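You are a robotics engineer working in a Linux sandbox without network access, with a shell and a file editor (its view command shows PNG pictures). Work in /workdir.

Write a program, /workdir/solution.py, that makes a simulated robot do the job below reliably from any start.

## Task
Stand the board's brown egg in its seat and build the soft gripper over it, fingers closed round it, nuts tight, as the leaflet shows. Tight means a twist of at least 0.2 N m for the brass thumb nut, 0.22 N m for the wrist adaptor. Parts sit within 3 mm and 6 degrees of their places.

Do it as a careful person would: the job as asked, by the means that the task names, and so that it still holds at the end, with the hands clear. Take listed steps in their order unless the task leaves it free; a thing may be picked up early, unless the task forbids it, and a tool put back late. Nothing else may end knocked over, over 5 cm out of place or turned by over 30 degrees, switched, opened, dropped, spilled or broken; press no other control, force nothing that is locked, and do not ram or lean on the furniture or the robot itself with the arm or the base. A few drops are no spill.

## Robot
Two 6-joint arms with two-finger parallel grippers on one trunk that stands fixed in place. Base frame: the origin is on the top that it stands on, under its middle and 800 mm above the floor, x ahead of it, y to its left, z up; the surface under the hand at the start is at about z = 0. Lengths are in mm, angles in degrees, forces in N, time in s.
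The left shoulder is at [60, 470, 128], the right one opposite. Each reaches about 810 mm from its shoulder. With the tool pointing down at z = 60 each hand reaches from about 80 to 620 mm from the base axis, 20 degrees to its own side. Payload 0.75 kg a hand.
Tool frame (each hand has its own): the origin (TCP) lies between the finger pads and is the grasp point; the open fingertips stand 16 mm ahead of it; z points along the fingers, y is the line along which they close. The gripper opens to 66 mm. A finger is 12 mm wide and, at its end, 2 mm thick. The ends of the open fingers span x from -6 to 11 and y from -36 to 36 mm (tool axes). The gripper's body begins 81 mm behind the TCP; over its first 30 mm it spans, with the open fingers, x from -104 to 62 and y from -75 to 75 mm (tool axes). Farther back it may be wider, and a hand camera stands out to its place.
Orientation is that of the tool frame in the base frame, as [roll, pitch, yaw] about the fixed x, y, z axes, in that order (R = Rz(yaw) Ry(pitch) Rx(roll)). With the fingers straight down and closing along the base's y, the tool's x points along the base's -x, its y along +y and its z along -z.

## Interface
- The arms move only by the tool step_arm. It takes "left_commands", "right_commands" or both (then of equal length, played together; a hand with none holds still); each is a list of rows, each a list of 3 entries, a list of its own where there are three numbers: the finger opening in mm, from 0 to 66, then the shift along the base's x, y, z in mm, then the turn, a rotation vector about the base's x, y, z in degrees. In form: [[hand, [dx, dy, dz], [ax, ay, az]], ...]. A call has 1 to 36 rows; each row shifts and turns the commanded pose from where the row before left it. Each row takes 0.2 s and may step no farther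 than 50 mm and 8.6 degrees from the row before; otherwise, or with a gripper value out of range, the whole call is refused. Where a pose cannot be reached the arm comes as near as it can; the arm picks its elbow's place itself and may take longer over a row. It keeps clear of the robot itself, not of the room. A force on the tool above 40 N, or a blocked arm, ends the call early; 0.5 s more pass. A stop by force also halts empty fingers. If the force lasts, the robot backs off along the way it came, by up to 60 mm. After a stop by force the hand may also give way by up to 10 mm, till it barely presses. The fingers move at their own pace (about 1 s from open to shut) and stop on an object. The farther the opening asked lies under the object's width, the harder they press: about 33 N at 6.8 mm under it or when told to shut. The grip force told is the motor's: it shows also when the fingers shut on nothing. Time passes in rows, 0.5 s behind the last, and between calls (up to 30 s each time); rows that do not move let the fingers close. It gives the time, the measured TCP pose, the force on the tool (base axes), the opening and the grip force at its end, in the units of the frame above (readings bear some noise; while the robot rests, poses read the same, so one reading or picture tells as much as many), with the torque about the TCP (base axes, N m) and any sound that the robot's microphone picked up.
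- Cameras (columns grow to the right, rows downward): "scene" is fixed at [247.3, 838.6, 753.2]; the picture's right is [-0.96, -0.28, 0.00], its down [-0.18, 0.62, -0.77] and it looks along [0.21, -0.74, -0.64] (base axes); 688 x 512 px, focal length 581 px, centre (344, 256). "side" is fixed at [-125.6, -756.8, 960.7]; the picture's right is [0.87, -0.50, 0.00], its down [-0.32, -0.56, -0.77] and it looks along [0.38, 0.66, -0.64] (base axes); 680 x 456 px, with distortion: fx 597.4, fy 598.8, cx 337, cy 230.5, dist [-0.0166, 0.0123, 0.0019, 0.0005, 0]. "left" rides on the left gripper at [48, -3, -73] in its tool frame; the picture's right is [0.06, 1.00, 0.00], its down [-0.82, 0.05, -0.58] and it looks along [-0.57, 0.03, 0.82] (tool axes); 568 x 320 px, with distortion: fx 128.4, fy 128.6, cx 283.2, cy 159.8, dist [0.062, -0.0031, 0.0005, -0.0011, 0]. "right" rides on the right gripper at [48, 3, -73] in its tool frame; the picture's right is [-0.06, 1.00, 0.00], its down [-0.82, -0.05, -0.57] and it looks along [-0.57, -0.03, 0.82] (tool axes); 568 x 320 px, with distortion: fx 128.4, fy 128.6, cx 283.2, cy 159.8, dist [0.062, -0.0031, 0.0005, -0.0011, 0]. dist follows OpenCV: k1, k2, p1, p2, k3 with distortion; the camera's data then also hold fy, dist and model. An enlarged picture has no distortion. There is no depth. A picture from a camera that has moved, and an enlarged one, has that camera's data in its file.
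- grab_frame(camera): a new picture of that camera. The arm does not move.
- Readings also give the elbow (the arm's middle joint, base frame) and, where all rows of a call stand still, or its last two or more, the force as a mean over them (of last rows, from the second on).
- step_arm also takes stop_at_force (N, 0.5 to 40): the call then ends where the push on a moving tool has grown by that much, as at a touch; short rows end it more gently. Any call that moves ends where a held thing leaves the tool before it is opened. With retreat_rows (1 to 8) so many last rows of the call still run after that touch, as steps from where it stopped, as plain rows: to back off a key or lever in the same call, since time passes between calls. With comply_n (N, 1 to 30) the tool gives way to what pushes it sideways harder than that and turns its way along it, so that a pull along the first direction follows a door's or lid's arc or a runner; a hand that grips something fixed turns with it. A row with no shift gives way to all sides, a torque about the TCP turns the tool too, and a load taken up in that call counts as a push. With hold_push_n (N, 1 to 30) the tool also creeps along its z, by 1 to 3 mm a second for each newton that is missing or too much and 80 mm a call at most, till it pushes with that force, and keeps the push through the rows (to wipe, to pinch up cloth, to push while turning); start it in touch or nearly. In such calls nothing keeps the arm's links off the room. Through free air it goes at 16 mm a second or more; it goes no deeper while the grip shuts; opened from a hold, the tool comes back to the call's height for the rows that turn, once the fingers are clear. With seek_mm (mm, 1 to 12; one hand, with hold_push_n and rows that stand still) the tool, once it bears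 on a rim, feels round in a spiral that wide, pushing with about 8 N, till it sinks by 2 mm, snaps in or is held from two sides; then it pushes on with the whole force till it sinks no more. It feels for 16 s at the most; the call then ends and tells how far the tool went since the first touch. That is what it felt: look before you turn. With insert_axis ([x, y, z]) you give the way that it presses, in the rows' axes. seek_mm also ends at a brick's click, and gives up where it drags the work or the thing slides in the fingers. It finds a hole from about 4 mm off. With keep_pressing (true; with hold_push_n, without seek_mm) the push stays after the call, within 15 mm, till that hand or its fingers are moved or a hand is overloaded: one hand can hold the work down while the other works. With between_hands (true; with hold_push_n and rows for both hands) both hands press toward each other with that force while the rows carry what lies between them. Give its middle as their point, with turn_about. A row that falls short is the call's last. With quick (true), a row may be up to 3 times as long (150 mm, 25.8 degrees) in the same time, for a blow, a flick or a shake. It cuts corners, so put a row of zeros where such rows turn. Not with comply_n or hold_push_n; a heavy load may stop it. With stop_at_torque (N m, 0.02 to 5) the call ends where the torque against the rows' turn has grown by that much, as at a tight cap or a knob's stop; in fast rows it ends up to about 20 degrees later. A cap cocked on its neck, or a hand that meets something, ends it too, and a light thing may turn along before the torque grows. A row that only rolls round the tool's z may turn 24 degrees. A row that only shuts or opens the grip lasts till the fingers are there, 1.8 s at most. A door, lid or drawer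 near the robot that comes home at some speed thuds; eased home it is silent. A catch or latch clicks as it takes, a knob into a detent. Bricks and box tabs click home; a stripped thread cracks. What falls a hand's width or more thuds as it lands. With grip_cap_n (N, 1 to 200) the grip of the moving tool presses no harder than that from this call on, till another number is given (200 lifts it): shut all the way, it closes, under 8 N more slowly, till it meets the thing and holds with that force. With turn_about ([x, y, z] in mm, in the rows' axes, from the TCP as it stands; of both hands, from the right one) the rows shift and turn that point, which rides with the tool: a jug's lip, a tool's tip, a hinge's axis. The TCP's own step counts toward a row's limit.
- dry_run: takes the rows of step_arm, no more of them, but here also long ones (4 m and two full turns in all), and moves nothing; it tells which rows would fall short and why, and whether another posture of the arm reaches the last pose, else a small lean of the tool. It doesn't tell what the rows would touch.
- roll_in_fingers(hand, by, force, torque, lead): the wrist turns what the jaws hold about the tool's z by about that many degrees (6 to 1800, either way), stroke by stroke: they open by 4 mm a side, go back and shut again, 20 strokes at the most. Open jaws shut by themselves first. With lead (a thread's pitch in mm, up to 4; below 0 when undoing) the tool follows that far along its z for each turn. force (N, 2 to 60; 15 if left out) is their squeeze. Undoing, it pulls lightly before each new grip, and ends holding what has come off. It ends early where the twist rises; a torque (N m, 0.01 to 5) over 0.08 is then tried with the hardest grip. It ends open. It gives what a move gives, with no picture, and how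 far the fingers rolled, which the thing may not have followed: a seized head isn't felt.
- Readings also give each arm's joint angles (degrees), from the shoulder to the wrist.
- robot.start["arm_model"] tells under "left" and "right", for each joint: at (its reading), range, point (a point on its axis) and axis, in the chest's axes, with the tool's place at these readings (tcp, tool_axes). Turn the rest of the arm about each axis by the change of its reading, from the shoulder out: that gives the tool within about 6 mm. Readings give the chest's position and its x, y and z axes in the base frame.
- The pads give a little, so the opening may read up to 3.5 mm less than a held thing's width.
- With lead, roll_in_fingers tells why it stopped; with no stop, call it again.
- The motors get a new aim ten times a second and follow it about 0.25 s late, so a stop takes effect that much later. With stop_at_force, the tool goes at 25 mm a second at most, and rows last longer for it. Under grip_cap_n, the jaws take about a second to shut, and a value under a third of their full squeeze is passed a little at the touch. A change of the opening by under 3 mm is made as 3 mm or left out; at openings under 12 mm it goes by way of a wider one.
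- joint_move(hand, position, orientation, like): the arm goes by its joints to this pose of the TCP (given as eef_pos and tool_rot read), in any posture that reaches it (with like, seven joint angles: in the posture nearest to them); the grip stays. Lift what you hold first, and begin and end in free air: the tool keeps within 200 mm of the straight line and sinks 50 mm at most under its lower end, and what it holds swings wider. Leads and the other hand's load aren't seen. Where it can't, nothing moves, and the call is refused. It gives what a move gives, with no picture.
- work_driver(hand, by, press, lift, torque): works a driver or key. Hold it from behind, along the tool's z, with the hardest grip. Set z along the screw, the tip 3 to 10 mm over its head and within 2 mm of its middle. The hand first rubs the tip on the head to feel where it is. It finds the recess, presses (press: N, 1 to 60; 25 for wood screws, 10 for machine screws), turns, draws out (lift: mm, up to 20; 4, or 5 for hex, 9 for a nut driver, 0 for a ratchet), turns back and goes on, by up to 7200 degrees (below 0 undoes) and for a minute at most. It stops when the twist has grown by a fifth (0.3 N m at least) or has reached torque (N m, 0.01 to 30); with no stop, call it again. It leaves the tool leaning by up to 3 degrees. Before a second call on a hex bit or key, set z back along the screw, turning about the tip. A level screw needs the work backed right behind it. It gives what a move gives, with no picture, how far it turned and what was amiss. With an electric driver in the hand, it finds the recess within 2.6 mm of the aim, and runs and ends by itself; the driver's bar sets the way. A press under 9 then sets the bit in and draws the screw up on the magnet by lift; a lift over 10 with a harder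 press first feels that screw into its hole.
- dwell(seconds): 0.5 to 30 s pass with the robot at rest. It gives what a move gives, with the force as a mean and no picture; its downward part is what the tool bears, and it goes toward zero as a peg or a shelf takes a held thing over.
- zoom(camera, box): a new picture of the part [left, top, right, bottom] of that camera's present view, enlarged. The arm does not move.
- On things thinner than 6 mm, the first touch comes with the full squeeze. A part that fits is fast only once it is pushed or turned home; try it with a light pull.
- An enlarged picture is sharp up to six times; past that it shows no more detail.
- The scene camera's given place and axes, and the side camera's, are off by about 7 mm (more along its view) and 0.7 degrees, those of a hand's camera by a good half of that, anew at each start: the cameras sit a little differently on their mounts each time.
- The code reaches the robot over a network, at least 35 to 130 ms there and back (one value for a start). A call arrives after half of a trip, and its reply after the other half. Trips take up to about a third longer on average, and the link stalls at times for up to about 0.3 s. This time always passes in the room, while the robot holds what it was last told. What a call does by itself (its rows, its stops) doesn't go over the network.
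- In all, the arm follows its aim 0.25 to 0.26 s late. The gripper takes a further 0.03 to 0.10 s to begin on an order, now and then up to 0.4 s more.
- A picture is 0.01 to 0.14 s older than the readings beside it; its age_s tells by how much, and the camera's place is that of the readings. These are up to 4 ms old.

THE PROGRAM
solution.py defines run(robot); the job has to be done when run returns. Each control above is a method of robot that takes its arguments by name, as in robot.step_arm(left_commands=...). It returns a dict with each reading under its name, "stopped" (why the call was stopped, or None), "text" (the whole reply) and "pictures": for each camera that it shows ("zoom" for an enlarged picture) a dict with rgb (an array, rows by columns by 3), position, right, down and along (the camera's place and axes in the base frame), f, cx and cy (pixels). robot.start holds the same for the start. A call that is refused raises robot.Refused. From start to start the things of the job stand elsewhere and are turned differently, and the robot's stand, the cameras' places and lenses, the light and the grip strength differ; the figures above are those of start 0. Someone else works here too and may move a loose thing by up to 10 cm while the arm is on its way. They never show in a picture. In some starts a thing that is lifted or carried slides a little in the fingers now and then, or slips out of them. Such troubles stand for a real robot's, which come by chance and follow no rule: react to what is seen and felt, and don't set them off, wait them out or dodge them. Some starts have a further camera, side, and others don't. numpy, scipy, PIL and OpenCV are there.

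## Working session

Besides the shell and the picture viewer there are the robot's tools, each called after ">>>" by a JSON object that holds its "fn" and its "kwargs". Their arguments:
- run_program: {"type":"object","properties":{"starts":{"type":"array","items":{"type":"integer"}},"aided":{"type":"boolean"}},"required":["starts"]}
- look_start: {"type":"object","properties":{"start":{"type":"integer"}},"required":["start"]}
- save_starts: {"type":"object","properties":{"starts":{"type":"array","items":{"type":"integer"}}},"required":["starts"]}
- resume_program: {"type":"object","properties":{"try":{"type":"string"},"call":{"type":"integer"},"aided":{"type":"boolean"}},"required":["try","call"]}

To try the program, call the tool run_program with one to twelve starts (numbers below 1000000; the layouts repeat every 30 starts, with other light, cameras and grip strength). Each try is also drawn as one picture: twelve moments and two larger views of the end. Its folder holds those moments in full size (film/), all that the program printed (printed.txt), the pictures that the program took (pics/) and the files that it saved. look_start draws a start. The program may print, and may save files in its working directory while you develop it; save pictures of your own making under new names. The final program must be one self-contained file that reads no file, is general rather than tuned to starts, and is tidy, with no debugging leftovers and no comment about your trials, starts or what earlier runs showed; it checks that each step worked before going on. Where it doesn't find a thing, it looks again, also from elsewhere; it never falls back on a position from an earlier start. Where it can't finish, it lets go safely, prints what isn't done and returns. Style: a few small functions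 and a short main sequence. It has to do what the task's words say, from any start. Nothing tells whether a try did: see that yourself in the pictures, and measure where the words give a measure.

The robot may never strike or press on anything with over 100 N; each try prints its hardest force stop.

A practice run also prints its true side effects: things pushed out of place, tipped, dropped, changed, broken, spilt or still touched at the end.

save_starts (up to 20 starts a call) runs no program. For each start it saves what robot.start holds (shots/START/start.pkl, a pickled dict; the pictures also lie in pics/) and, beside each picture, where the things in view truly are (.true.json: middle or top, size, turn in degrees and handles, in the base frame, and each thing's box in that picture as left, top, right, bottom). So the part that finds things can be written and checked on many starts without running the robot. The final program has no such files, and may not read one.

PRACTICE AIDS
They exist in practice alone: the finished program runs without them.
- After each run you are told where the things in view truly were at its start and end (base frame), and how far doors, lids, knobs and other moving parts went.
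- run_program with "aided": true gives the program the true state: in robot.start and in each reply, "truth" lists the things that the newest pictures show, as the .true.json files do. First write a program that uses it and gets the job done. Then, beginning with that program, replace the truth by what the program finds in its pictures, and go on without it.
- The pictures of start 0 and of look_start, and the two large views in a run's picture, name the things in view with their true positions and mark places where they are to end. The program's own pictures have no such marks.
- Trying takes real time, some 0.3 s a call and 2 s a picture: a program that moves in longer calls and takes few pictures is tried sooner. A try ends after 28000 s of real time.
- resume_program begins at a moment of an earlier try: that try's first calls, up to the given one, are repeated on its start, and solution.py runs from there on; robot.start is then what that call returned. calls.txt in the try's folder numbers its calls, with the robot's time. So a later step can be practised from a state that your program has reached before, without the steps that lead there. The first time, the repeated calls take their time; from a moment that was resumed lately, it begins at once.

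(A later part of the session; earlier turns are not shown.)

```bash
cd /workdir; cat src/e_arm.py src/d_belief.py
```

```text
# -------------------------------------------------------------------------------------------------- arms

UPPER_ARM, FOREARM, WRIST, BEND, STRETCHED = 305.9, 300.0, 199.8, 11.31, 603.7
LOW, HIGH = np.array([-100, -95, 23, -168, 14, -168]), np.array([100, 66, 165, 168, 121, 168])
FRICTION = np.array([.22, .55, .45, .12, .15, .22])
STIFFNESS = np.array([.8, 2, 1.4, .5, .5, .3])
PLAY = np.array([.05, .06, .1, .12, .12, .15])
WIDEST = 66
ROUGHLY = np.array([1, 1, 1, 1.5, 1.5, 1.5])
HAND = Shape().block(rect(-22, 26, -76, 76), -100, -76).block(rect(-112, -30, -22, 22), -135, -90)
HAND = HAND.block(rect(24, 62, -10, 10), -100, -75).block(rect(-32, 32, -32, 32), -225, -100).done()
LINK = Shape().block(rect(-34, 34, -34, 34), -25, 320).done()


def spin(axis, degrees):
    """Like about(), for the y or z axis, and quicker."""
    i, j = (2, 0) if axis is Y else (0, 1)
    T = np.tile(np.eye(4), np.shape(degrees) + (1, 1))
    T[..., i, i] = T[..., j, j] = np.cos(np.radians(degrees))
    T[..., j, i] = np.sin(np.radians(degrees))
    T[..., i, j] = -T[..., j, i]
    return T


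def links(base, side, q):
    """The frames of upper arm, forearm and tool at the joint angles q."""
    q1, q2, q3, q4, q5, q6 = np.moveaxis(q, -1, 0)
    upper = base @ spin(Z, side * q1) @ spin(Y, q2 + BEND)
    fore = upper @ along(Z, UPPER_ARM) @ spin(Y, q3 - BEND)
    wrist = fore @ along(Z, FOREARM) @ spin(Z, side * q4) @ spin(Y, q5) @ spin(Z, side * q6)
    return upper, fore, wrist @ along(Z, WRIST)


def joint_angles(base, side, tool):
    """The joint angles for a pose of the tool, with the elbow up and the wrist bent forward."""
    tool = inv(base) @ tool
    x, y, z = np.moveaxis(move(tool, -WRIST * Z), -1, 0)
    cos = (x * x + y * y + z * z - UPPER_ARM ** 2 - FOREARM ** 2) / (2 * UPPER_ARM * FOREARM)
    elbow = np.arccos(np.clip(cos, -1, 1))
    lean = np.arctan2(np.hypot(x, y), z) - np.arctan2(FOREARM * np.sin(elbow), UPPER_ARM + FOREARM * np.cos(elbow))
    waist, lean, elbow = np.degrees([np.arctan2(y, x), lean, elbow])
    R = spin(Y, -lean - elbow) @ spin(Z, -waist) @ tool
    roll, pitch, turn = np.degrees([np.arctan2(R[..., 1, 2], R[..., 0, 2]), np.arccos(R[..., 2, 2].clip(-1, 1)),
                                    np.arctan2(R[..., 2, 1], -R[..., 2, 0])])
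    return np.stack([side * waist, lean - BEND, elbow + BEND, side * roll, pitch, side * turn], -1)


def steps_between(a, b):
    """The shifts and turns, in the base's axes, that lead from the poses a to the poses b."""
    return np.concatenate([b[..., :3, 3] - a[..., :3, 3], twist(b @ inv(a))[..., 3:]], -1)


def leeway(q):
    """How far the joints are from the ends of their useful range. A nearly straight elbow steers badly."""
    return np.minimum((q - LOW) * (1, 1, .25, 1, 1, 1), HIGH - q).min(-1)


@lru_cache(64)
def hand_spheres(opening):
    """Spheres that cover the hand, as x, y, z and radius in the tool frame."""
    finger = [(x, y, z, 0) for z in (15.5, 11, 6, 0, -7, -15) for y in (.1 * (15.5 - z), 2 + .44 * (15.5 - z))
              for x in np.linspace(-.8 - .36 * (15.5 - z), 9 + .22 * (15.5 - z), 3 + (z < 8) + (z < -3))]
    finger += [(x, y, z, r) for y, z, r, xs in ((12, -24, 9, (-8, 1, 11)), (15, -37, 11, (-12, 1, 13)),
                                                (16, -53, 13, (-16, 1, 18)), (16, -70, 13, (-9, 9))) for x in xs]
    fingers = [(x, side * (y + opening / 2), z, r) for x, y, z, r in finger for side in (1, -1)]
    rail = [(x, y, z, 7) for x, z in ((-24, -97), (-13, -87), (13, -87), (24, -97)) for y in np.linspace(-69, 69, 13)]
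    rail += [(x, y, z, 0) for x, z in ((-30, -96), (-19, -81), (19, -81), (30, -96)) for y in (-75, 75)]
    cameras = [(x, y, z, 13.5) for x, z in ((-96, -111), (-78, -119)) for y in (-10, 10)]
    cameras += [(x, y, z, 2) for x, z in ((-109, -116), (-101, -97), (-64, -114)) for y in (-19, 19)]
    body = [(53, -83, 12.5), (35, -84, 7), (-33, -94, 11), (-52, -125, 13), (-24, -120, 21), (-2, -120, 20),
            (0, -160, 36), (0, -200, 40)]
    return np.array(fingers + rail + cameras + [(x, 0, z, r) for x, z, r in body])


class Arm:
    """One arm: its motors' angles, and the errors that tell where its tool truly is."""

    def __init__(self, robot, name):
        self.robot, self.name, self.side = robot, name, 1 if name == 'right' else -1
        chest = frame(np.array(robot.start['chest axes']).T, robot.start['chest position'])
        self.shoulder = pose(at=move(chest, np.array(robot.start['arm_model'][name]['point'][1])))
        self.errors = np.zeros(18)  # the shoulder's twist, the joints' offsets, the joints' passing play
        self.parent, self.span, self.load, self.moored = None, slice(0), None, False
        self.travel, self.opening, self.girth, self.snaps, self.q = 0, WIDEST, 0, 0, np.zeros(6)
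        self.read(robot.start)

    def read(self, reply):
        axes = Rotation.from_euler('xyz', reply[self.name + '_tool_rot'], degrees=True).as_matrix()
        self.reading = frame(axes, reply[self.name + '_eef_pos'])
        before, self.q = self.q, joint_angles(self.shoulder, self.side, self.reading)
        self.travel += abs(self.q - before).sum()
        self.width = float(np.clip(reply[self.name + '_grip_width'], 0, WIDEST))
        self.snaps += 'snap' in str(reply.get('heard'))
        self.force = np.array(reply[self.name + '_wrist_force'])
        self.torque = np.array(reply[self.name + '_wrist_torque'])
        wrists = self.tool(self.q + .01 * np.eye(7, 6, -1)) @ along(Z, -WRIST)
        torques = steps_between(wrists[0], wrists[1:]) / .01 @ np.r_[np.degrees(self.force) / 1000, self.torque]
        if not self.moored:  # the forces read falsely while the hand grips something that is screwed down
            self.lag = np.clip(.3 * np.tanh((self.q - before) / .3) * FRICTION - torques / STIFFNESS, -FRICTION, FRICTION)

    def frames(self, q, errors=None):
        errors = self.errors if errors is None else errors
        return links(self.shoulder @ untwist(errors[..., :6]), self.side, q + errors[..., 6:12] + errors[..., 12:])

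    def tool(self, q):
        return self.frames(q)[2]

    def joints(self, tool):
        base = self.shoulder @ untwist(self.errors[:6])
        return joint_angles(base, self.side, tool) - self.errors[6:12] - self.errors[12:]

    def world(self):
        return self.tool(self.q)

    def slope(self):
        return twist(inv(self.world()) @ self.frames(self.q, self.errors + .01 * np.eye(18))[2]).T / .01

    def nudge(self, step):
        self.errors = self.errors + step

    def bodies(self):
        upper, fore, tool = self.frames(self.q)
        return [(jaws_shape(round(self.width)), tool), (HAND, tool), (LINK, fore), (LINK, upper)]

    def spheres(self, q, opening=None, laden=True):
        """Centres and radii of spheres that cover the arm and its load at each of the joint angles q."""
        _, fore, tool = self.frames(q)
        hand = hand_spheres(round(self.width if opening is None else opening))
        if laden and self.load is not None:
            hand = np.r_[hand, np.pad(move(self.load.local, self.load.shape.points), ((0, 0), (0, 1)))]
        centres = np.concatenate([move(tool, hand[:, :3]), move(fore, np.outer(range(0, 300, 50), Z))], -2)
        return centres, np.r_[hand[:, 3], [42] * 6]

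    def play(self, steps, rest=0, **options):
        """Runs rows of shift and turn, and then some still rows. Tells why they were stopped, if at all."""
        splits = 1 + (norm(steps.reshape(-1, 2, 3), axis=2) / (49, 25 if 'quick' in options else 8.5)).max(1).astype(int)
        steps = np.pad(np.repeat(steps / splits[:, None], splits, 0), ((0, rest), (0, 0)))
        rows = [[float(self.opening), step[:3].tolist(), step[3:].tolist()] for step in steps]
        for first in range(0, len(rows), 36):
            reply = self.robot.step_arm(**{self.name + '_commands': rows[first:first + 36]}, **options)
            self.read(reply)
            if reply['stopped']:
                break
        if reply[self.name + '_joint angles'][3] < BEND:
            self.bend_elbow(reply[self.name + '_tool_rot'])
        return reply['stopped']

    def bend_elbow(self, orientation):
        """Brings back an elbow that has passed through straight. Rows would leave it on the wrong side."""
        position = self.reading[:3, 3] + 5 * Z + 4 * unit(self.shoulder[:3, 3] - move(self.reading, -WRIST * Z))
        self.read(self.robot.joint_move(hand=self.name, position=position.tolist(), orientation=list(orientation),
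                                        like=np.insert(self.q, 2, 0).tolist()))

    def follow(self, path, lags, **options):
        """Runs through joint angles, a row each, aiming past them by the lags and by the sag under gravity."""
        _, fore, tool = links(self.shoulder, self.side, path[:, None] + .01 * np.eye(7, 6, -1))
        heights = .05 * fore[..., 2, 3] + .145 * move(tool, -96 * Z)[..., 2]
        aims = links(self.shoulder, self.side, path + lags + (heights[:, 1:] - heights[:, :1]) / .01 / STIFFNESS)[2]
        self.lag = lags[-1]
        return self.play(steps_between(aims[:-1], aims[1:]), **options)

    def send(self, path, **options):
        """Runs along a path of joint angles, and pushes each joint through its friction."""
        path, lags = np.r_[[self.q], path], [self.lag]
        for step in np.diff(path, axis=0):
            lags.append(np.clip(lags[-1] + step * FRICTION / .15, -FRICTION, FRICTION))
        return self.follow(path, lags, **options)

    def set_jaws(self, opening, squeeze=None):
        self.opening, self.moored = min(opening, WIDEST), False
        self.play(np.zeros((0, 6)), rest=1, **({} if squeeze is None else {'grip_cap_n': squeeze}))

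    def gripping(self):
        """Whether the jaws are still kept apart by what they closed on."""
        return bool(self.width > .7 * self.girth - 3)

    def push(self, axis, force, rest, **options):
        return self.play(np.zeros((0, 6)), rest, hold_push_n=force, insert_axis=axis.tolist(), **options)

    def press(self, axis, force):
        """Creeps along an axis till the tool pushes with this force and gets no farther."""
        for _ in range(6):
            before = self.world()
            if self.push(axis, force, 6) or (self.world() - before)[:3, 3] @ axis < .4:
                break

    def ease(self, axis):
        """Takes off a push, which would otherwise stay."""
        for _ in range(3):
            if self.bearing(axis) > 3:
                self.push(axis, 1, 12)

    def feel(self, axis, force, width):
        """Feels round on a rim for the opening."""
        self.push(axis, force, 2, seek_mm=width)

    def bearing(self, axis):
        """The force with which the tool bears on something along an axis, beyond the joints' friction."""
        rates = self.joints(pose(at=axis) @ self.world()) - self.q
        return -self.force @ axis - 1000 * np.radians(abs(rates)) @ (FRICTION * STIFFNESS)

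    def error(self, held, goal):
        return twist(inv(goal) @ self.world() @ held)

    def correct(self, held, goal, tolerance, **options):
        """One small step that brings a frame held by the tool near its goal, in spite of friction and scatter."""
        rng, probes = np.random.default_rng(0), self.tool(self.q + .01 * np.eye(6))
        error = self.error(held, goal) / tolerance
        effect = (twist(inv(goal) @ probes @ held) / tolerance - error) / .01
        forward = steps_between(self.world(), probes) / .01
        best, scatter = -error @ np.linalg.solve(effect, forward), rng.normal(size=(32, 1, 6))
        longest = max(3, norm(best[:3]))
        lags = (self.lag + .3 * FRICTION * rng.normal(size=scatter.shape)).clip(-FRICTION, FRICTION)
        for size in (1.5, .7, .3):
            steps = best + size * rng.normal(size=(200, 6)) * (1, 1, 1, .2, .2, .2)
            steps[::2, 3:] = 0
            steps *= np.minimum(1, longest / norm(steps[:, :3], axis=1))[:, None]
            sizes = norm(steps.reshape(-1, 2, 3), axis=2)
            sizes = np.minimum(.8 * sizes, (.35, .27) + sizes * (.12, 0)).repeat(3, 1)
            pushes = (steps + sizes * scatter) @ np.linalg.inv(forward)
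            moves = pushes + .8 * (lags - (lags + pushes).clip(-FRICTION, FRICTION))
            best = steps[np.hypot(.8, norm(error + moves @ effect, axis=2)).mean(0).argmin()]
        return self.play(best[None], **options)

    def reachable(self, tool):
        """This pose of the tool, leaned about the fingertips if the elbow would be all but straight in it."""
        wrist = move(tool, -WRIST * Z) - self.shoulder[:3, 3] - self.errors[:3]
        axis = np.cross(tool[:3, 2], unit(wrist))
        lean = np.degrees(max(norm(wrist) - STRETCHED, 0) / (WRIST + 15) / (axis @ axis + .01))
        return pivot(move(tool, 15 * Z), pose(lean * axis)) @ tool

    def lead(self, held, goals, tolerance=ROUGHLY, limit=11):
        """Takes a held frame through poses that lie close together. It gives up where it meets resistance."""
        for goal in goals:
            goal = self.reachable(goal @ inv(held)) @ held
            way = unit((goal - self.world() @ held)[:3, 3])
            if self.correct(held, goal, tolerance) or self.bearing(way) > limit:
                self.ease(way)
                raise Setback(f'the {self.name} hand met something')

    def settle(self, held, goal, tolerance, tries=10):
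        """Brings a held frame within the tolerance of its goal, as far as it can."""
        for _ in range(tries):
            if abs(self.error(held, goal) / tolerance).max() > 1:
                self.lead(held, [goal], tolerance)

    def glide(self, held, start, goal, stride=12, limit=11):
        """Leads a held frame along a straight way."""
        way = twist(inv(start) @ goal)
        count = int(max(norm(way[:3]) / stride, norm(way[3:]) / 5)) + 1
        self.lead(held, start @ untwist(np.outer(np.arange(1, count + 1) / count, way)), limit=limit)

    def near(self, q):
        return norm(self.error(pose(), self.tool(q)) / np.repeat((16, 4), 3)) < 1

    def paced(self, waypoints, speed):
        """Joint angles through the waypoints, a row apart at this speed, starting and ending softly."""
        waypoints = np.r_[[self.q], np.reshape(waypoints, (-1, 6))]
        fine = np.concatenate([np.linspace(a, b, 12, endpoint=False) for a, b in zip(waypoints, waypoints[1:])]
                              + [waypoints[-1:]])
        tools = self.tool(fine)
        steps = twist(inv(tools[:-1]) @ tools[1:])
        rows = np.max([norm(steps[:, :3], axis=1) / (.2 * speed), norm(steps[:, 3:], axis=1) / min(6.5, speed / 12),
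                       abs(np.diff(fine, axis=0)).max(1) / 12], axis=0)
        rows = np.r_[0, np.cumsum(rows + 1e-9)]
        count = int(np.ceil(rows[-1]))
        pace = np.r_[.4, np.ones(count - 1), .6] if count > 2 else np.ones(count)
        marks = np.cumsum(pace) / pace.sum() * rows[-1]
        return np.stack([np.interp(marks, rows, column) for column in fine.T], 1)


# ------------------------------------------------------------------------------------------------ belief

class Thing:
    """Something rigid, placed in the frame of its parent, or in the base frame."""

    def __init__(self, shape, local, parent=None, sway=np.zeros(6)):
        self.shape, self.local, self.parent, self.sway, self.span = shape, local, parent, sway, slice(0)

    def drift(self, scale):
        """The doubt that a push of this size adds."""
        return spread(np.minimum(np.multiply(scale, self.sway), (60, 60, 1, 1, 1, 15)))

    def world(self):
        return self.local if self.parent is None else self.parent.world() @ self.local

    def slope(self):
        return np.eye(6)

    def nudge(self, step):
        self.local = self.local @ untwist(step)


class Belief:
    """A Kalman filter over the errors of all things, arms and cameras."""

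    def __init__(self):
        self.nodes, self.cov = [], np.zeros((0, 0))

    def reset(self, node, doubt):
        """Takes a node in, or forgets what was learnt about its errors."""
        if node not in self.nodes:
            self.nodes.append(node)
            node.span = slice(len(self.cov), len(self.cov) + len(doubt))
            self.cov = np.pad(self.cov, (0, len(doubt)))
        self.cov[node.span] = self.cov[:, node.span] = 0
        return self.loosen(node, doubt)

    def loosen(self, node, doubt):
        self.cov[node.span, node.span] += doubt
        return node

    def jolt(self, thing, scale=1):
        """Allows for a thing, and for all that it stands on, having been pushed."""
        while isinstance(thing, Thing):
            thing = self.loosen(thing, thing.drift(scale)).parent

    def slope(self, thing, other):
        """How the pose of a thing, seen from another, depends on all the errors."""
        slope, back = np.zeros((6, len(self.cov))), inv(thing.world())
        for node, sign in ((thing, 1), (other, -1)):
            while node is not None:
                slope[:, node.span] += sign * adjoint(back @ node.world()) @ node.slope()
                node = node.parent
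        return slope

    def doubt(self, thing, other):
        slope = self.slope(thing, other)
        return slope @ self.cov @ slope.T

    def learn(self, thing, camera, fit):
        """Takes in a fit that started from the present belief. No fit counts as exact."""
        slope, doubt = self.slope(thing, camera), self.doubt(thing, camera)
        eye = (inv(thing.world()) @ camera.world())[:3, 3]
        floor = np.linalg.inv(np.eye(6) + fit.info @ thing.shape.vagueness(eye))
        pull = floor @ (fit.info @ fit.step + np.linalg.solve(doubt + 1e-8 * np.eye(6), fit.step))
        gain = self.cov @ slope.T @ np.linalg.inv(np.eye(6) + floor @ fit.info @ doubt)
        cov, carry = self.cov - gain @ floor @ fit.info @ slope @ self.cov, np.eye(len(self.cov))
        axes = {node: node.world()[:3, :3] for node in self.nodes if isinstance(node, Thing)}
        for node in self.nodes:
            node.nudge(gain[node.span] @ pull)
        for node, before in axes.items():  # what doubt is left keeps its direction in the room
            carry[node.span, node.span] = np.kron(np.eye(2), node.world()[:3, :3].T @ before)
        self.cov = carry @ (cov + cov.T) / 2 @ carry.T

    def adopt(self, thing, parent):
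        """From now on the thing moves with this parent."""
        slope = self.slope(thing, parent)
        rows = slope @ self.cov
        self.cov[thing.span], self.cov[:, thing.span] = rows, rows.T
        self.cov[thing.span, thing.span] = rows @ slope.T
        thing.local, thing.parent = inv(np.eye(4) if parent is None else parent.world()) @ thing.world(), parent


def loose(where, shift, turn):
    """The covariance of a pose that may shift, and may turn about a point or in a frame."""
    carry = adjoint(where if np.ndim(where) == 2 else pose(at=where))
    return carry @ spread(np.broadcast_to(shift, 3), np.broadcast_to(turn, 3)) @ carry.T
```

```bash
cd /workdir; cat src/c_vision.py; cat dev/planall.py dev/eggfin.py; cat dev/sum.sh
```

```text
# ------------------------------------------------------------------------------------------------ vision

Marks = namedtuple('Marks', 'points normals weights pixels across gain')
Fit = namedtuple('Fit', 'pose step info score seen')

# Middle and spread of the logarithms of brightness, red over green and green over blue, next to the board's.
TINTS = {'blue': ((-.3, -.85, -.7), (2.5, .55, .55)), 'brass': ((-.4, .1, 1), (2, .4, .6)),
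         'shell': ((.15, .2, .2), (1, .12, .18)), 'black': ((-1.4, -.18, -.18), (1.05, .14, .16)),
         'white': ((.85, -.16, -.11), (.6, .08, .1)), 'metal': ((.4, -.18, -.15), (.9, .1, .13))}


class View:
    """A picture, with the pose that its camera had and the shapes that stood about."""

    def __init__(self, picture):
        self.rgb, self.dist = picture['rgb'], picture.get('dist')
        self.focal = np.array([picture['f'], picture.get('fy', picture['f'])])
        self.centre = np.array([picture['cx'], picture['cy']]) - .5
        self.size = np.array(self.rgb.shape[1::-1])
        self.image = cv2.GaussianBlur(np.sqrt(self.rgb.astype(np.float32) + 4) * 16, (0, 0), .8)
        u, _, vt = np.linalg.svd(np.array([picture[k] for k in ('right', 'down', 'along')]).T)
        self.told = frame(u @ vt, picture['position'])
        self.pose, self.blockers, self.maps = self.told, [], {}

    def project(self, points):
        """The pixels of points in the camera's frame."""
        flat = points[..., :2] / np.maximum(points[..., 2:], 1e-3)
        if self.dist is not None:
            k1, k2, p1, p2, k3 = self.dist
            r2, a, b = np.minimum((flat ** 2).sum(-1, keepdims=True), 9), flat[..., :1], flat[..., 1:]
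            flat = flat * (1 + k1 * r2 + k2 * r2 ** 2 + k3 * r2 ** 3) + np.concatenate(
                [2 * p1 * a * b + p2 * (r2 + 2 * a * a), p1 * (r2 + 2 * b * b) + 2 * p2 * a * b], -1)
        return flat * self.focal + self.centre

    def pixel(self, points):
        return self.project(move(inv(self.pose), points))

    def ray(self, pixel):
        """The direction in which a pixel of an enlarged picture looks."""
        return self.pose[:3, :3] @ unit(np.r_[(pixel - self.centre) / self.focal, 1])

    def inside(self, pixels, margin=2):
        return ((pixels > margin) & (pixels < self.size - 1 - margin)).all(-1)

    def marks(self, shape, T, owner=None, blocked=True):
        """Where the edges of a shape at pose T would show."""
        eye, local = self.pose[:3, 3], inv(self.pose) @ T
        points, normals, lengths = shape.outline(move(inv(T), eye))
        seen = move(local, points)
        keep = np.flatnonzero(self.inside(self.project(seen)) & (seen[:, 2] > 15))
        for other, body, place in self.blockers:
            if blocked and other is not owner:
                probes = move(inv(place) @ T, points[keep] + .4 * normals[keep])
                origin = move(inv(place), eye)
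                keep = keep[~body.hides(probes + .6 * unit(origin - probes), origin)]
        seen, outward = seen[keep], normals[keep] @ local[:3, :3].T
        pixels = self.project(seen)
        tangent = (self.project(seen + .05 * np.cross(outward, unit(seen))) - pixels) / .05
        across = unit(tangent[:, ::-1] * (1, -1))
        gain = ((self.project(seen + .05 * outward) - pixels) / .05 * across).sum(1)
        weights = np.minimum(lengths[keep] * norm(tangent, axis=1), 4) / 4
        return Marks(points[keep], normals[keep], weights, pixels, across * np.sign(gain)[:, None], abs(gain))

    def shows(self, points, owner=None):
        """Which of the points are in the picture, and not hidden."""
        seen = self.inside(self.pixel(points)) & (move(inv(self.pose), points)[:, 2] > 15)
        for other, body, place in self.blockers:
            if other is not owner:
                seen[seen] = ~body.hides(move(inv(place), points[seen]), move(inv(place), self.pose[:3, 3]))
        return seen

    def peaks(self, marks, reach):
        """Offsets and strengths of the four best picture edges across each mark."""
        steps = np.arange(-reach - 1, reach + 1.01, .5)
        grid = marks.pixels[:, None] + steps[:, None] * marks.across[:, None]
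        sideways = marks.across[:, None, ::-1] * (-1.5, 1.5)
        profile = sum(cv2.remap(self.image, (grid + k * sideways).astype(np.float32), None, cv2.INTER_LINEAR,
                                borderMode=cv2.BORDER_REPLICATE) for k in (-1, 0, 1)) / 3
        slope = norm(profile[:, 2:] - profile[:, :-2], axis=2)
        a, b, c = slope[:, :-2], slope[:, 1:-1], slope[:, 2:]
        peak = (b > a) & (b >= c)
        offsets = steps[2:-2] + peak * .25 * (a - c) / np.minimum(a - 2 * b + c, -1e-6)
        strengths = peak * (b * b / (b * b + 49)) ** 1.5
        best = np.argsort(-strengths / (1 + (steps[2:-2] / reach) ** 2), axis=1)[:, :4]
        return np.take_along_axis(offsets, best, 1), np.take_along_axis(strengths, best, 1)

    def edge_maps(self, shrink):
        """The strength of the edges in eight directions, in a shrunken copy of the picture."""
        if shrink not in self.maps:
            image = cv2.resize(self.image, None, fx=1 / shrink, fy=1 / shrink, interpolation=cv2.INTER_AREA)
            gx, gy = (cv2.Sobel(image, -1, *d, scale=1 / 8) for d in ((1, 0), (0, 1)))
            xx, yy, xy = (gx * gx).sum(2), (gy * gy).sum(2), (gx * gy).sum(2)
            maps = []
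            for a in np.arange(8, dtype=np.float32) * np.pi / 8:
                power = xx * np.cos(a) ** 2 + yy * np.sin(a) ** 2 + xy * np.sin(2 * a)
                edge = cv2.GaussianBlur((power / (xx + yy + 1e-6)) ** 3 * power / (power + 25), (0, 0), .8)
                maps.append(edge - .7 * cv2.blur(edge, (11, 11)))
            self.maps[shrink] = np.array(maps)
        return self.maps[shrink]

    def support(self, pixels, across, shrink):
        """The edge strength at these pixels, across these directions."""
        maps = self.edge_maps(shrink)
        u, v = np.moveaxis(((pixels + .5) / shrink).astype(int), -1, 0)
        way = np.round(np.arctan2(across[..., 1], across[..., 0]) / np.pi * 8).astype(int) % 8
        return maps[way, v.clip(0, maps.shape[1] - 1), u.clip(0, maps.shape[2] - 1)] * self.inside(pixels)

    def tint(self, name):
        """How well each pixel has this tint."""
        if name not in self.maps:
            logs = np.log((cv2.blur(self.rgb, (3, 3)) + 6.) / (self.camera.board_colour() + 6), dtype=np.float32)
            features = np.dstack([logs.mean(2), logs[..., :2] - logs[..., 1:]])
            middle, width = np.float32(TINTS[name])
            self.maps[name] = np.exp(-np.square(np.square((features - middle) / width)).sum(2))
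        return self.maps[name]

    def paint(self, shape, T):
        """A picture that numbers the tints which a shape at pose T would show."""
        labels = np.full(self.rgb.shape[:2], 255, np.uint8)
        for k in np.argsort(-norm(move(T, shape.balls[:, :3]) - self.pose[:3, 3], axis=1)):
            corners = move(inv(self.pose) @ T, shape.corners[k])
            if shape.tints[k] and corners[:, 2].min() > 5:
                outline = cv2.convexHull(self.project(corners).round().astype(np.int32))
                cv2.fillConvexPoly(labels, outline, list(TINTS).index(shape.tints[k]))
        return labels

    def likeness(self, shape, T):
        """The share of a shape's picture that has the tints it should have."""
        labels = self.paint(shape, T)
        shares = [self.tint(name)[labels == k] for k, name in enumerate(TINTS) if name in shape.tints]
        return sum(share.sum() for share in shares) / (sum(map(len, shares)) + 1)

    def patches(self, name, centres, radius):
        """How much more of a tint there is on balls of this radius than round them, known things aside."""
        alike = [k for k, other in enumerate(TINTS) if other == name or {name, other} == {'white', 'metal'}]
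        known = np.any([np.isin(self.paint(shape, T), alike) for _, shape, T in self.blockers], 0)
        table = cv2.integral(self.tint(name) * (1 - cv2.dilate(known.astype(np.uint8), np.ones((5, 5)))))
        seen, sums = move(inv(self.pose), centres), []
        for size in (.7, 1.1, 1.9):
            half = size * radius * self.focal / np.maximum(seen[:, 2:], 30)
            (u0, v0), (u1, v1) = [(self.project(seen) + 1 + k * half).astype(int).clip(0, self.size).T for k in (-1, 1)]
            sums.append((table[v1, u1] - table[v0, u1] - table[v1, u0] + table[v0, u0], (u1 - u0) * (v1 - v0)))
        inner, outer = sums[0], np.subtract(sums[2], sums[1])
        return inner[0] / np.maximum(inner[1], 1) - .4 * outer[0] / np.maximum(outer[1], 1)

    def slide(self, marks, reach):
        """The shift of up to reach pixels that lays the marks on the picture's edges, and how well."""
        shrink = int(np.clip(np.ceil(reach / 12), 1, 4))
        steps = np.arange(-(reach // shrink), reach // shrink + 1) * shrink
        shifts = np.stack(np.meshgrid(steps, steps), -1).reshape(-1, 2)
        few = slice(None, None, len(marks.weights) // 200 + 1)
        weights = marks.weights[few]
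        scores = self.support(marks.pixels[few] + shifts[:, None], marks.across[few], shrink) @ weights
        scores *= (1 - .15 * (shifts ** 2).sum(1) / reach ** 2) / weights.sum()
        return shifts[scores.argmax()], scores.max()


def attraction(offsets, strengths, expected, sigma):
    """How far the nearby edges draw each mark, and how sure it is that there is one."""
    weights = strengths * np.exp(-.5 * ((offsets - expected[:, None]) / sigma) ** 2)
    total = weights.sum(1)
    return (weights * offsets).sum(1) / np.maximum(total, 1e-9) - expected, total / (total + .12)


def sensitivity(marks):
    """Pixels that each mark moves across its edge for a twist of the shape."""
    return np.c_[marks.normals, np.radians(np.cross(marks.points, marks.normals))] * marks.gain[:, None]


def refine(shape, start, doubt, views, owner=None, widths=(4, 2, 1), guess=None, slack=0.01):
    """Fits a shape to the edges in the views. Its pose is start, with the covariance doubt.

    Each view may also be off by a shift of about slack (mm), and may show the shape a little too fat or too big.
    """
    size = 6 + 4 * len(views)
    x, prior = np.zeros(size), np.zeros((size, size))
    x[:6], prior[:6, :6] = 0 if guess is None else guess, np.linalg.inv(doubt + 1e-8 * np.eye(6))
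    prior[6:, 6:] = np.linalg.inv(spread(*[(slack, slack, .12, .25 / shape.radius)] * len(views)))
    for width in widths:
        rows = []
        for i, view in enumerate(views):
            marks = view.marks(shape, start @ untwist(x[:6]), owner)
            if len(marks.weights) > 5:
                slope, own = np.zeros((len(marks.weights), size)), slice(6 + 4 * i, 10 + 4 * i)
                outward = ((marks.pixels - marks.pixels.mean(0)) * marks.across).sum(1)
                slope[:, :6] = sensitivity(marks)
                slope[:, own] = np.c_[marks.across * marks.gain[:, None], marks.gain + 2, outward]
                marks = marks._replace(pixels=marks.pixels + marks.across * (slope[:, own] @ x[own])[:, None])
                rows.append((slope, marks.weights, *view.peaks(marks, int(2.5 * width + 1))))
        if not rows:
            return Fit(start, np.zeros(6), np.zeros((6, 6)), 0, 0)
        slope, weights, offsets, strengths = map(np.concatenate, zip(*rows))
        step = np.zeros(size)
        for k in range(8):
            sigma = width * (1 - .05 * k)
            pull, sure = attraction(offsets, strengths, slope @ step, sigma)
            weighted = slope.T * weights * sure / max(sigma, 1) ** 2
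            info = weighted @ slope + prior
            step += np.linalg.solve(info, weighted @ pull - prior @ (x + step)) * (1.5 if 0 < k < 6 else 1)
        x += step
    sure = attraction(offsets, strengths, slope @ step, 1)[1]
    info = info[:6, :6] - info[:6, 6:] @ np.linalg.solve(info[6:, 6:], info[6:, :6]) - prior[:6, :6]
    return Fit(start @ untwist(x[:6]), x[:6], info, weights @ sure / weights.sum(), weights.sum())


def track(shape, start, doubt, view, owner=None):
    """Fits a shape in one view, searching as widely as the doubt about its pose calls for."""
    marks = view.marks(shape, start, owner)
    if len(marks.weights) < 6:
        return Fit(start, np.zeros(6), np.zeros((6, 6)), 0, 0)
    slope = sensitivity(marks)
    blur = np.sqrt(np.average(((slope @ doubt) * slope).sum(1), weights=marks.weights))
    widths = [w for w in (4, 2.5) if w < 1.5 * blur] + [1.6, 1]
    draws = np.random.default_rng(0).multivariate_normal(np.zeros(6), doubt, 12 * (blur > 4), 'ignore')
    guesses = []
    for guess in np.r_[np.zeros((1, 6)), draws, -draws][:25 * (blur > 2)]:
        marks = view.marks(shape, start @ untwist(guess), owner)
        if len(marks.weights) > 5:
            slope = sensitivity(marks)
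            shift, score = view.slide(marks, int(min(3.5 * blur, 60)))
            gain = doubt @ (slope.T * marks.weights)
            guesses.append((score, guess + np.linalg.solve(gain @ slope + np.eye(6), gain @ marks.across @ shift)))
    guesses = [None] + [guess for _, guess in sorted(guesses, key=lambda g: -g[0])[:3]]
    fits = [refine(shape, start, doubt, [view], owner, widths, guess) for guess in guesses]
    return max(fits, key=lambda fit: fit.score - .003 * surprise(fit, doubt))


def identify(shape, poses, centre, views, owner=None):
    """Tries a shape in all these poses about a point. Gives the weight of the evidence, and the best fit."""
    guesses = []
    for T in pose(at=centre) @ poses:
        info, pull, total = .02 * np.eye(3), np.zeros(3), 0
        for view in views:
            marks, axes = view.marks(shape, T, owner, blocked=False), view.pose[:3, :2]
            if len(marks.weights) > 5:
                scale = view.focal[0] / norm(view.pose[:3, 3] - centre)
                shift, score = view.slide(marks, int(min(5 + shape.radius / 6, 19) * scale) + 1)
                info, pull = info + axes @ axes.T, pull + axes @ shift / scale
                total += score * marks.weights.sum() ** .5
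        guesses.append((total, pose(at=np.linalg.solve(info, pull)) @ T))
    found = []
    for _, T in sorted(guesses, key=lambda guess: -guess[0])[:6]:
        widths = [w for w in (8, 6, 4) if w < (1.2 + shape.radius / 12) * scale_of(views, centre)] + [2.5, 1.5, 1]
        fit = refine(shape, T, loose(shape.middle, 4, 15), views, owner, widths, slack=1.5)
        likeness = np.mean([view.likeness(shape, fit.pose) for view in views])
        found.append(((fit.score + .5 * likeness - .7) * fit.seen ** .5, fit, likeness))
    return max(found, key=lambda item: item[0])


def scale_of(views, point):
    """The pixels to a millimetre at a point."""
    return np.mean([view.focal[0] / norm(view.pose[:3, 3] - point) for view in views])


def surprise(fit, doubt):
    return fit.step @ np.linalg.solve(doubt + 1e-6 * np.eye(6), fit.step)


"""python3 planall.py starts : planning only, with true places."""
import sys, pickle, time
from sol import *
from truth import truth
np.set_printoptions(suppress=True, linewidth=190, precision=0)
class Fake:
    def __init__(s, start): s.start = start
NAMES = {'egg seat': 'seat', 'test egg': 'egg', 'gripper palm': 'palm', 'seal ring': 'ring', 'air manifold': 'manifold', 'brass thumb nut': 'nut', 'wrist adaptor': 'adaptor', 'inlet coupling': 'coupling'}
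def true_pose(kind, t):
    pts = kind.shape.points
    return pose(at=np.array(t['centre'], float)) @ about(Z, t['yaw']) @ about(Y, t.get('tilt', 0)) @ pose(at=-(pts.min(0) + pts.max(0)) / 2)
def setup(st):
    o, things = truth(st)
    c = Cell(Fake(pickle.load(open('/workdir/shots/%d/start.pkl' % st, 'rb'))))
    c.board.local = pose(at=o + 23 * Z)
    for t in (c.board, c.stand, c.mat, c.station): c.belief.reset(t, spread(1, 1, 1, .1, .1, .1))
    for slot in RACK_SLOTS: Part(c, KINDS['finger'], c.board.world() @ pose(at=(*slot, 122)))
    for t in things:
        if t['name'] in NAMES: kind = KINDS[NAMES[t['name']]]; Part(c, kind, true_pose(kind, t))
    return c
def where(c, p): return '%s tilt %.0f' % (move(inv(c.board.world()), p.centre()), angle(p.world()[:3, 2], Z))
def hard(c, parts, site, name, out):
    opts = []
    for pains, (enough, more) in enumerate(zip((16, 19, 35, np.inf), zip(*[plans(c, p, site) for p in parts]))):
        opts += [(*m, pains) for m in more]; b = min(opts, key=lambda o: o[0])
        if b[0] < enough: break
    cost, arm, grip, stop, p, pains = b; t = '%s %.0f p%d%s' % (name, cost, pains, '' if stop is site else 'D')
    if np.isfinite(cost):
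        T = p.world() @ grip; op = opening_for(c, arm, p, T); back = reach(c, arm, p, p.world(), T[None], op, 1)[0, 0]
        arm.width = op; c.other(arm).q = PARKED; q = arm.joints(backed(T, back)); sp = c.airspace(arm)
        path = escape(arm, q, sp, (9, -99), c.chance); rooms = sp(path)[:, 0]; arm.q = PARKED
        cen, rad = arm.spheres(arm.joints(T)[None], op); keep = np.r_[hand_spheres(round(op))[:, 2] < -20, [True] * 6]
        hi = Obstacles([(t.shape, t.world()) for t in c.things() if t is not p]).clearance(cen[:, keep], rad[keep])[0]
        if hi < 12 or cost > 26: t += ' %s %s skew%.0f lean%.0f q3 %.0f op%d back%d hi%.1f esc%d min%.1f route %s' % (where(c, p), arm.name[0], np.degrees(grip[2, 1]), angle(T[:3, 2], -Z), q[2], op, back, hi, len(path) - 1, rooms.min(), find_route(arm, path[-1], sp, c.chance) is not None)
    else: t += where(c, p)
    out.append(t); return cost, p
if __name__ == '__main__':
  import sol
  for st in map(int, sys.argv[1:]):
    c = setup(st); out = []
    def fit(cell, name, base, way, *a, **k):
        site = Site(base, way); parts = [p for p in c.parts if p.kind.name == name and not p.placed]
        if not parts: out.append('no ' + name); return base
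        best = min([(next(plans(c, p, site))[0], p) for p in parts], key=lambda o: o[0])
        if best[0] >= 16:
            best = hard(c, parts, site, name, out)
        p = best[1]; p.parent, p.local, p.placed = base, way[-1], True
        return p
    sol.fit = fit; sol.right_egg = lambda *a: None; sol.build(c)
    print(st, '; '.join(out), flush=True)
from planall import *
import sol
def final(st, upto=99):
    c = setup(st); n=[0]
    def fit(cell, name, base, way, *a, **k):
        parts = [p for p in c.parts if p.kind.name == name and not p.placed]
        n[0]+=1
        if n[0]>upto: return base
        if name=='egg': parts=[e for e in parts if norm((inv(c.board.world())@e.world())[:2,3]-SPARE_EGG)>35]
        if not parts: return base
        p = parts[0]; p.parent, p.local, p.placed = base, way[-1], True
        return p
    sol.fit = fit; sol.right_egg = sol.persist = lambda *a: True; sol.build(c); return c
if __name__=='__main__':
  for st in map(int, sys.argv[2:]):
    c = final(st, int(sys.argv[1])); egg=[p for p in c.parts if p.kind.name=='egg' and p.placed][0]
    out=[]
    for arm in c.arms:
        best=[]
        for h in (28,34,40):
          for depth in (0,3):
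            P=[(y,l) for y in range(0,360,5) for l in list(range(-90,-29,5))+list(range(30,91,5))]
            G=np.array([about(Z,y)@pose((0,180-l,0),h*Z)@pose(at=depth*Z-PINCH) for y,l in P])
            q=arm.joints(egg.world()@G); ok=leeway(q)>1
            room=np.full(len(G),-99.); room[ok]=c.clearance(arm,48,[egg])(q[ok])
            k=room.argmax(); best.append((round(room[k],1),h,depth,P[k], int((room>1).sum())))
        out.append(max(best))
    print(st, c.board.local[:2,3], out, flush=True)
for d in /workdir/runs/$1*; do echo "== $(basename $d)"; grep -E "^(FIT|PRINT|FAILED|ENDED|TIME|CRASH|   STOP)" $d/log.txt | sed 's/Once more: //; s/^FIT //; s/^PRINT/!/' | cut -c1-110 | tr '\n' ';'; echo; grep CHECKPOINT $d/log.txt | tail -1; done
```

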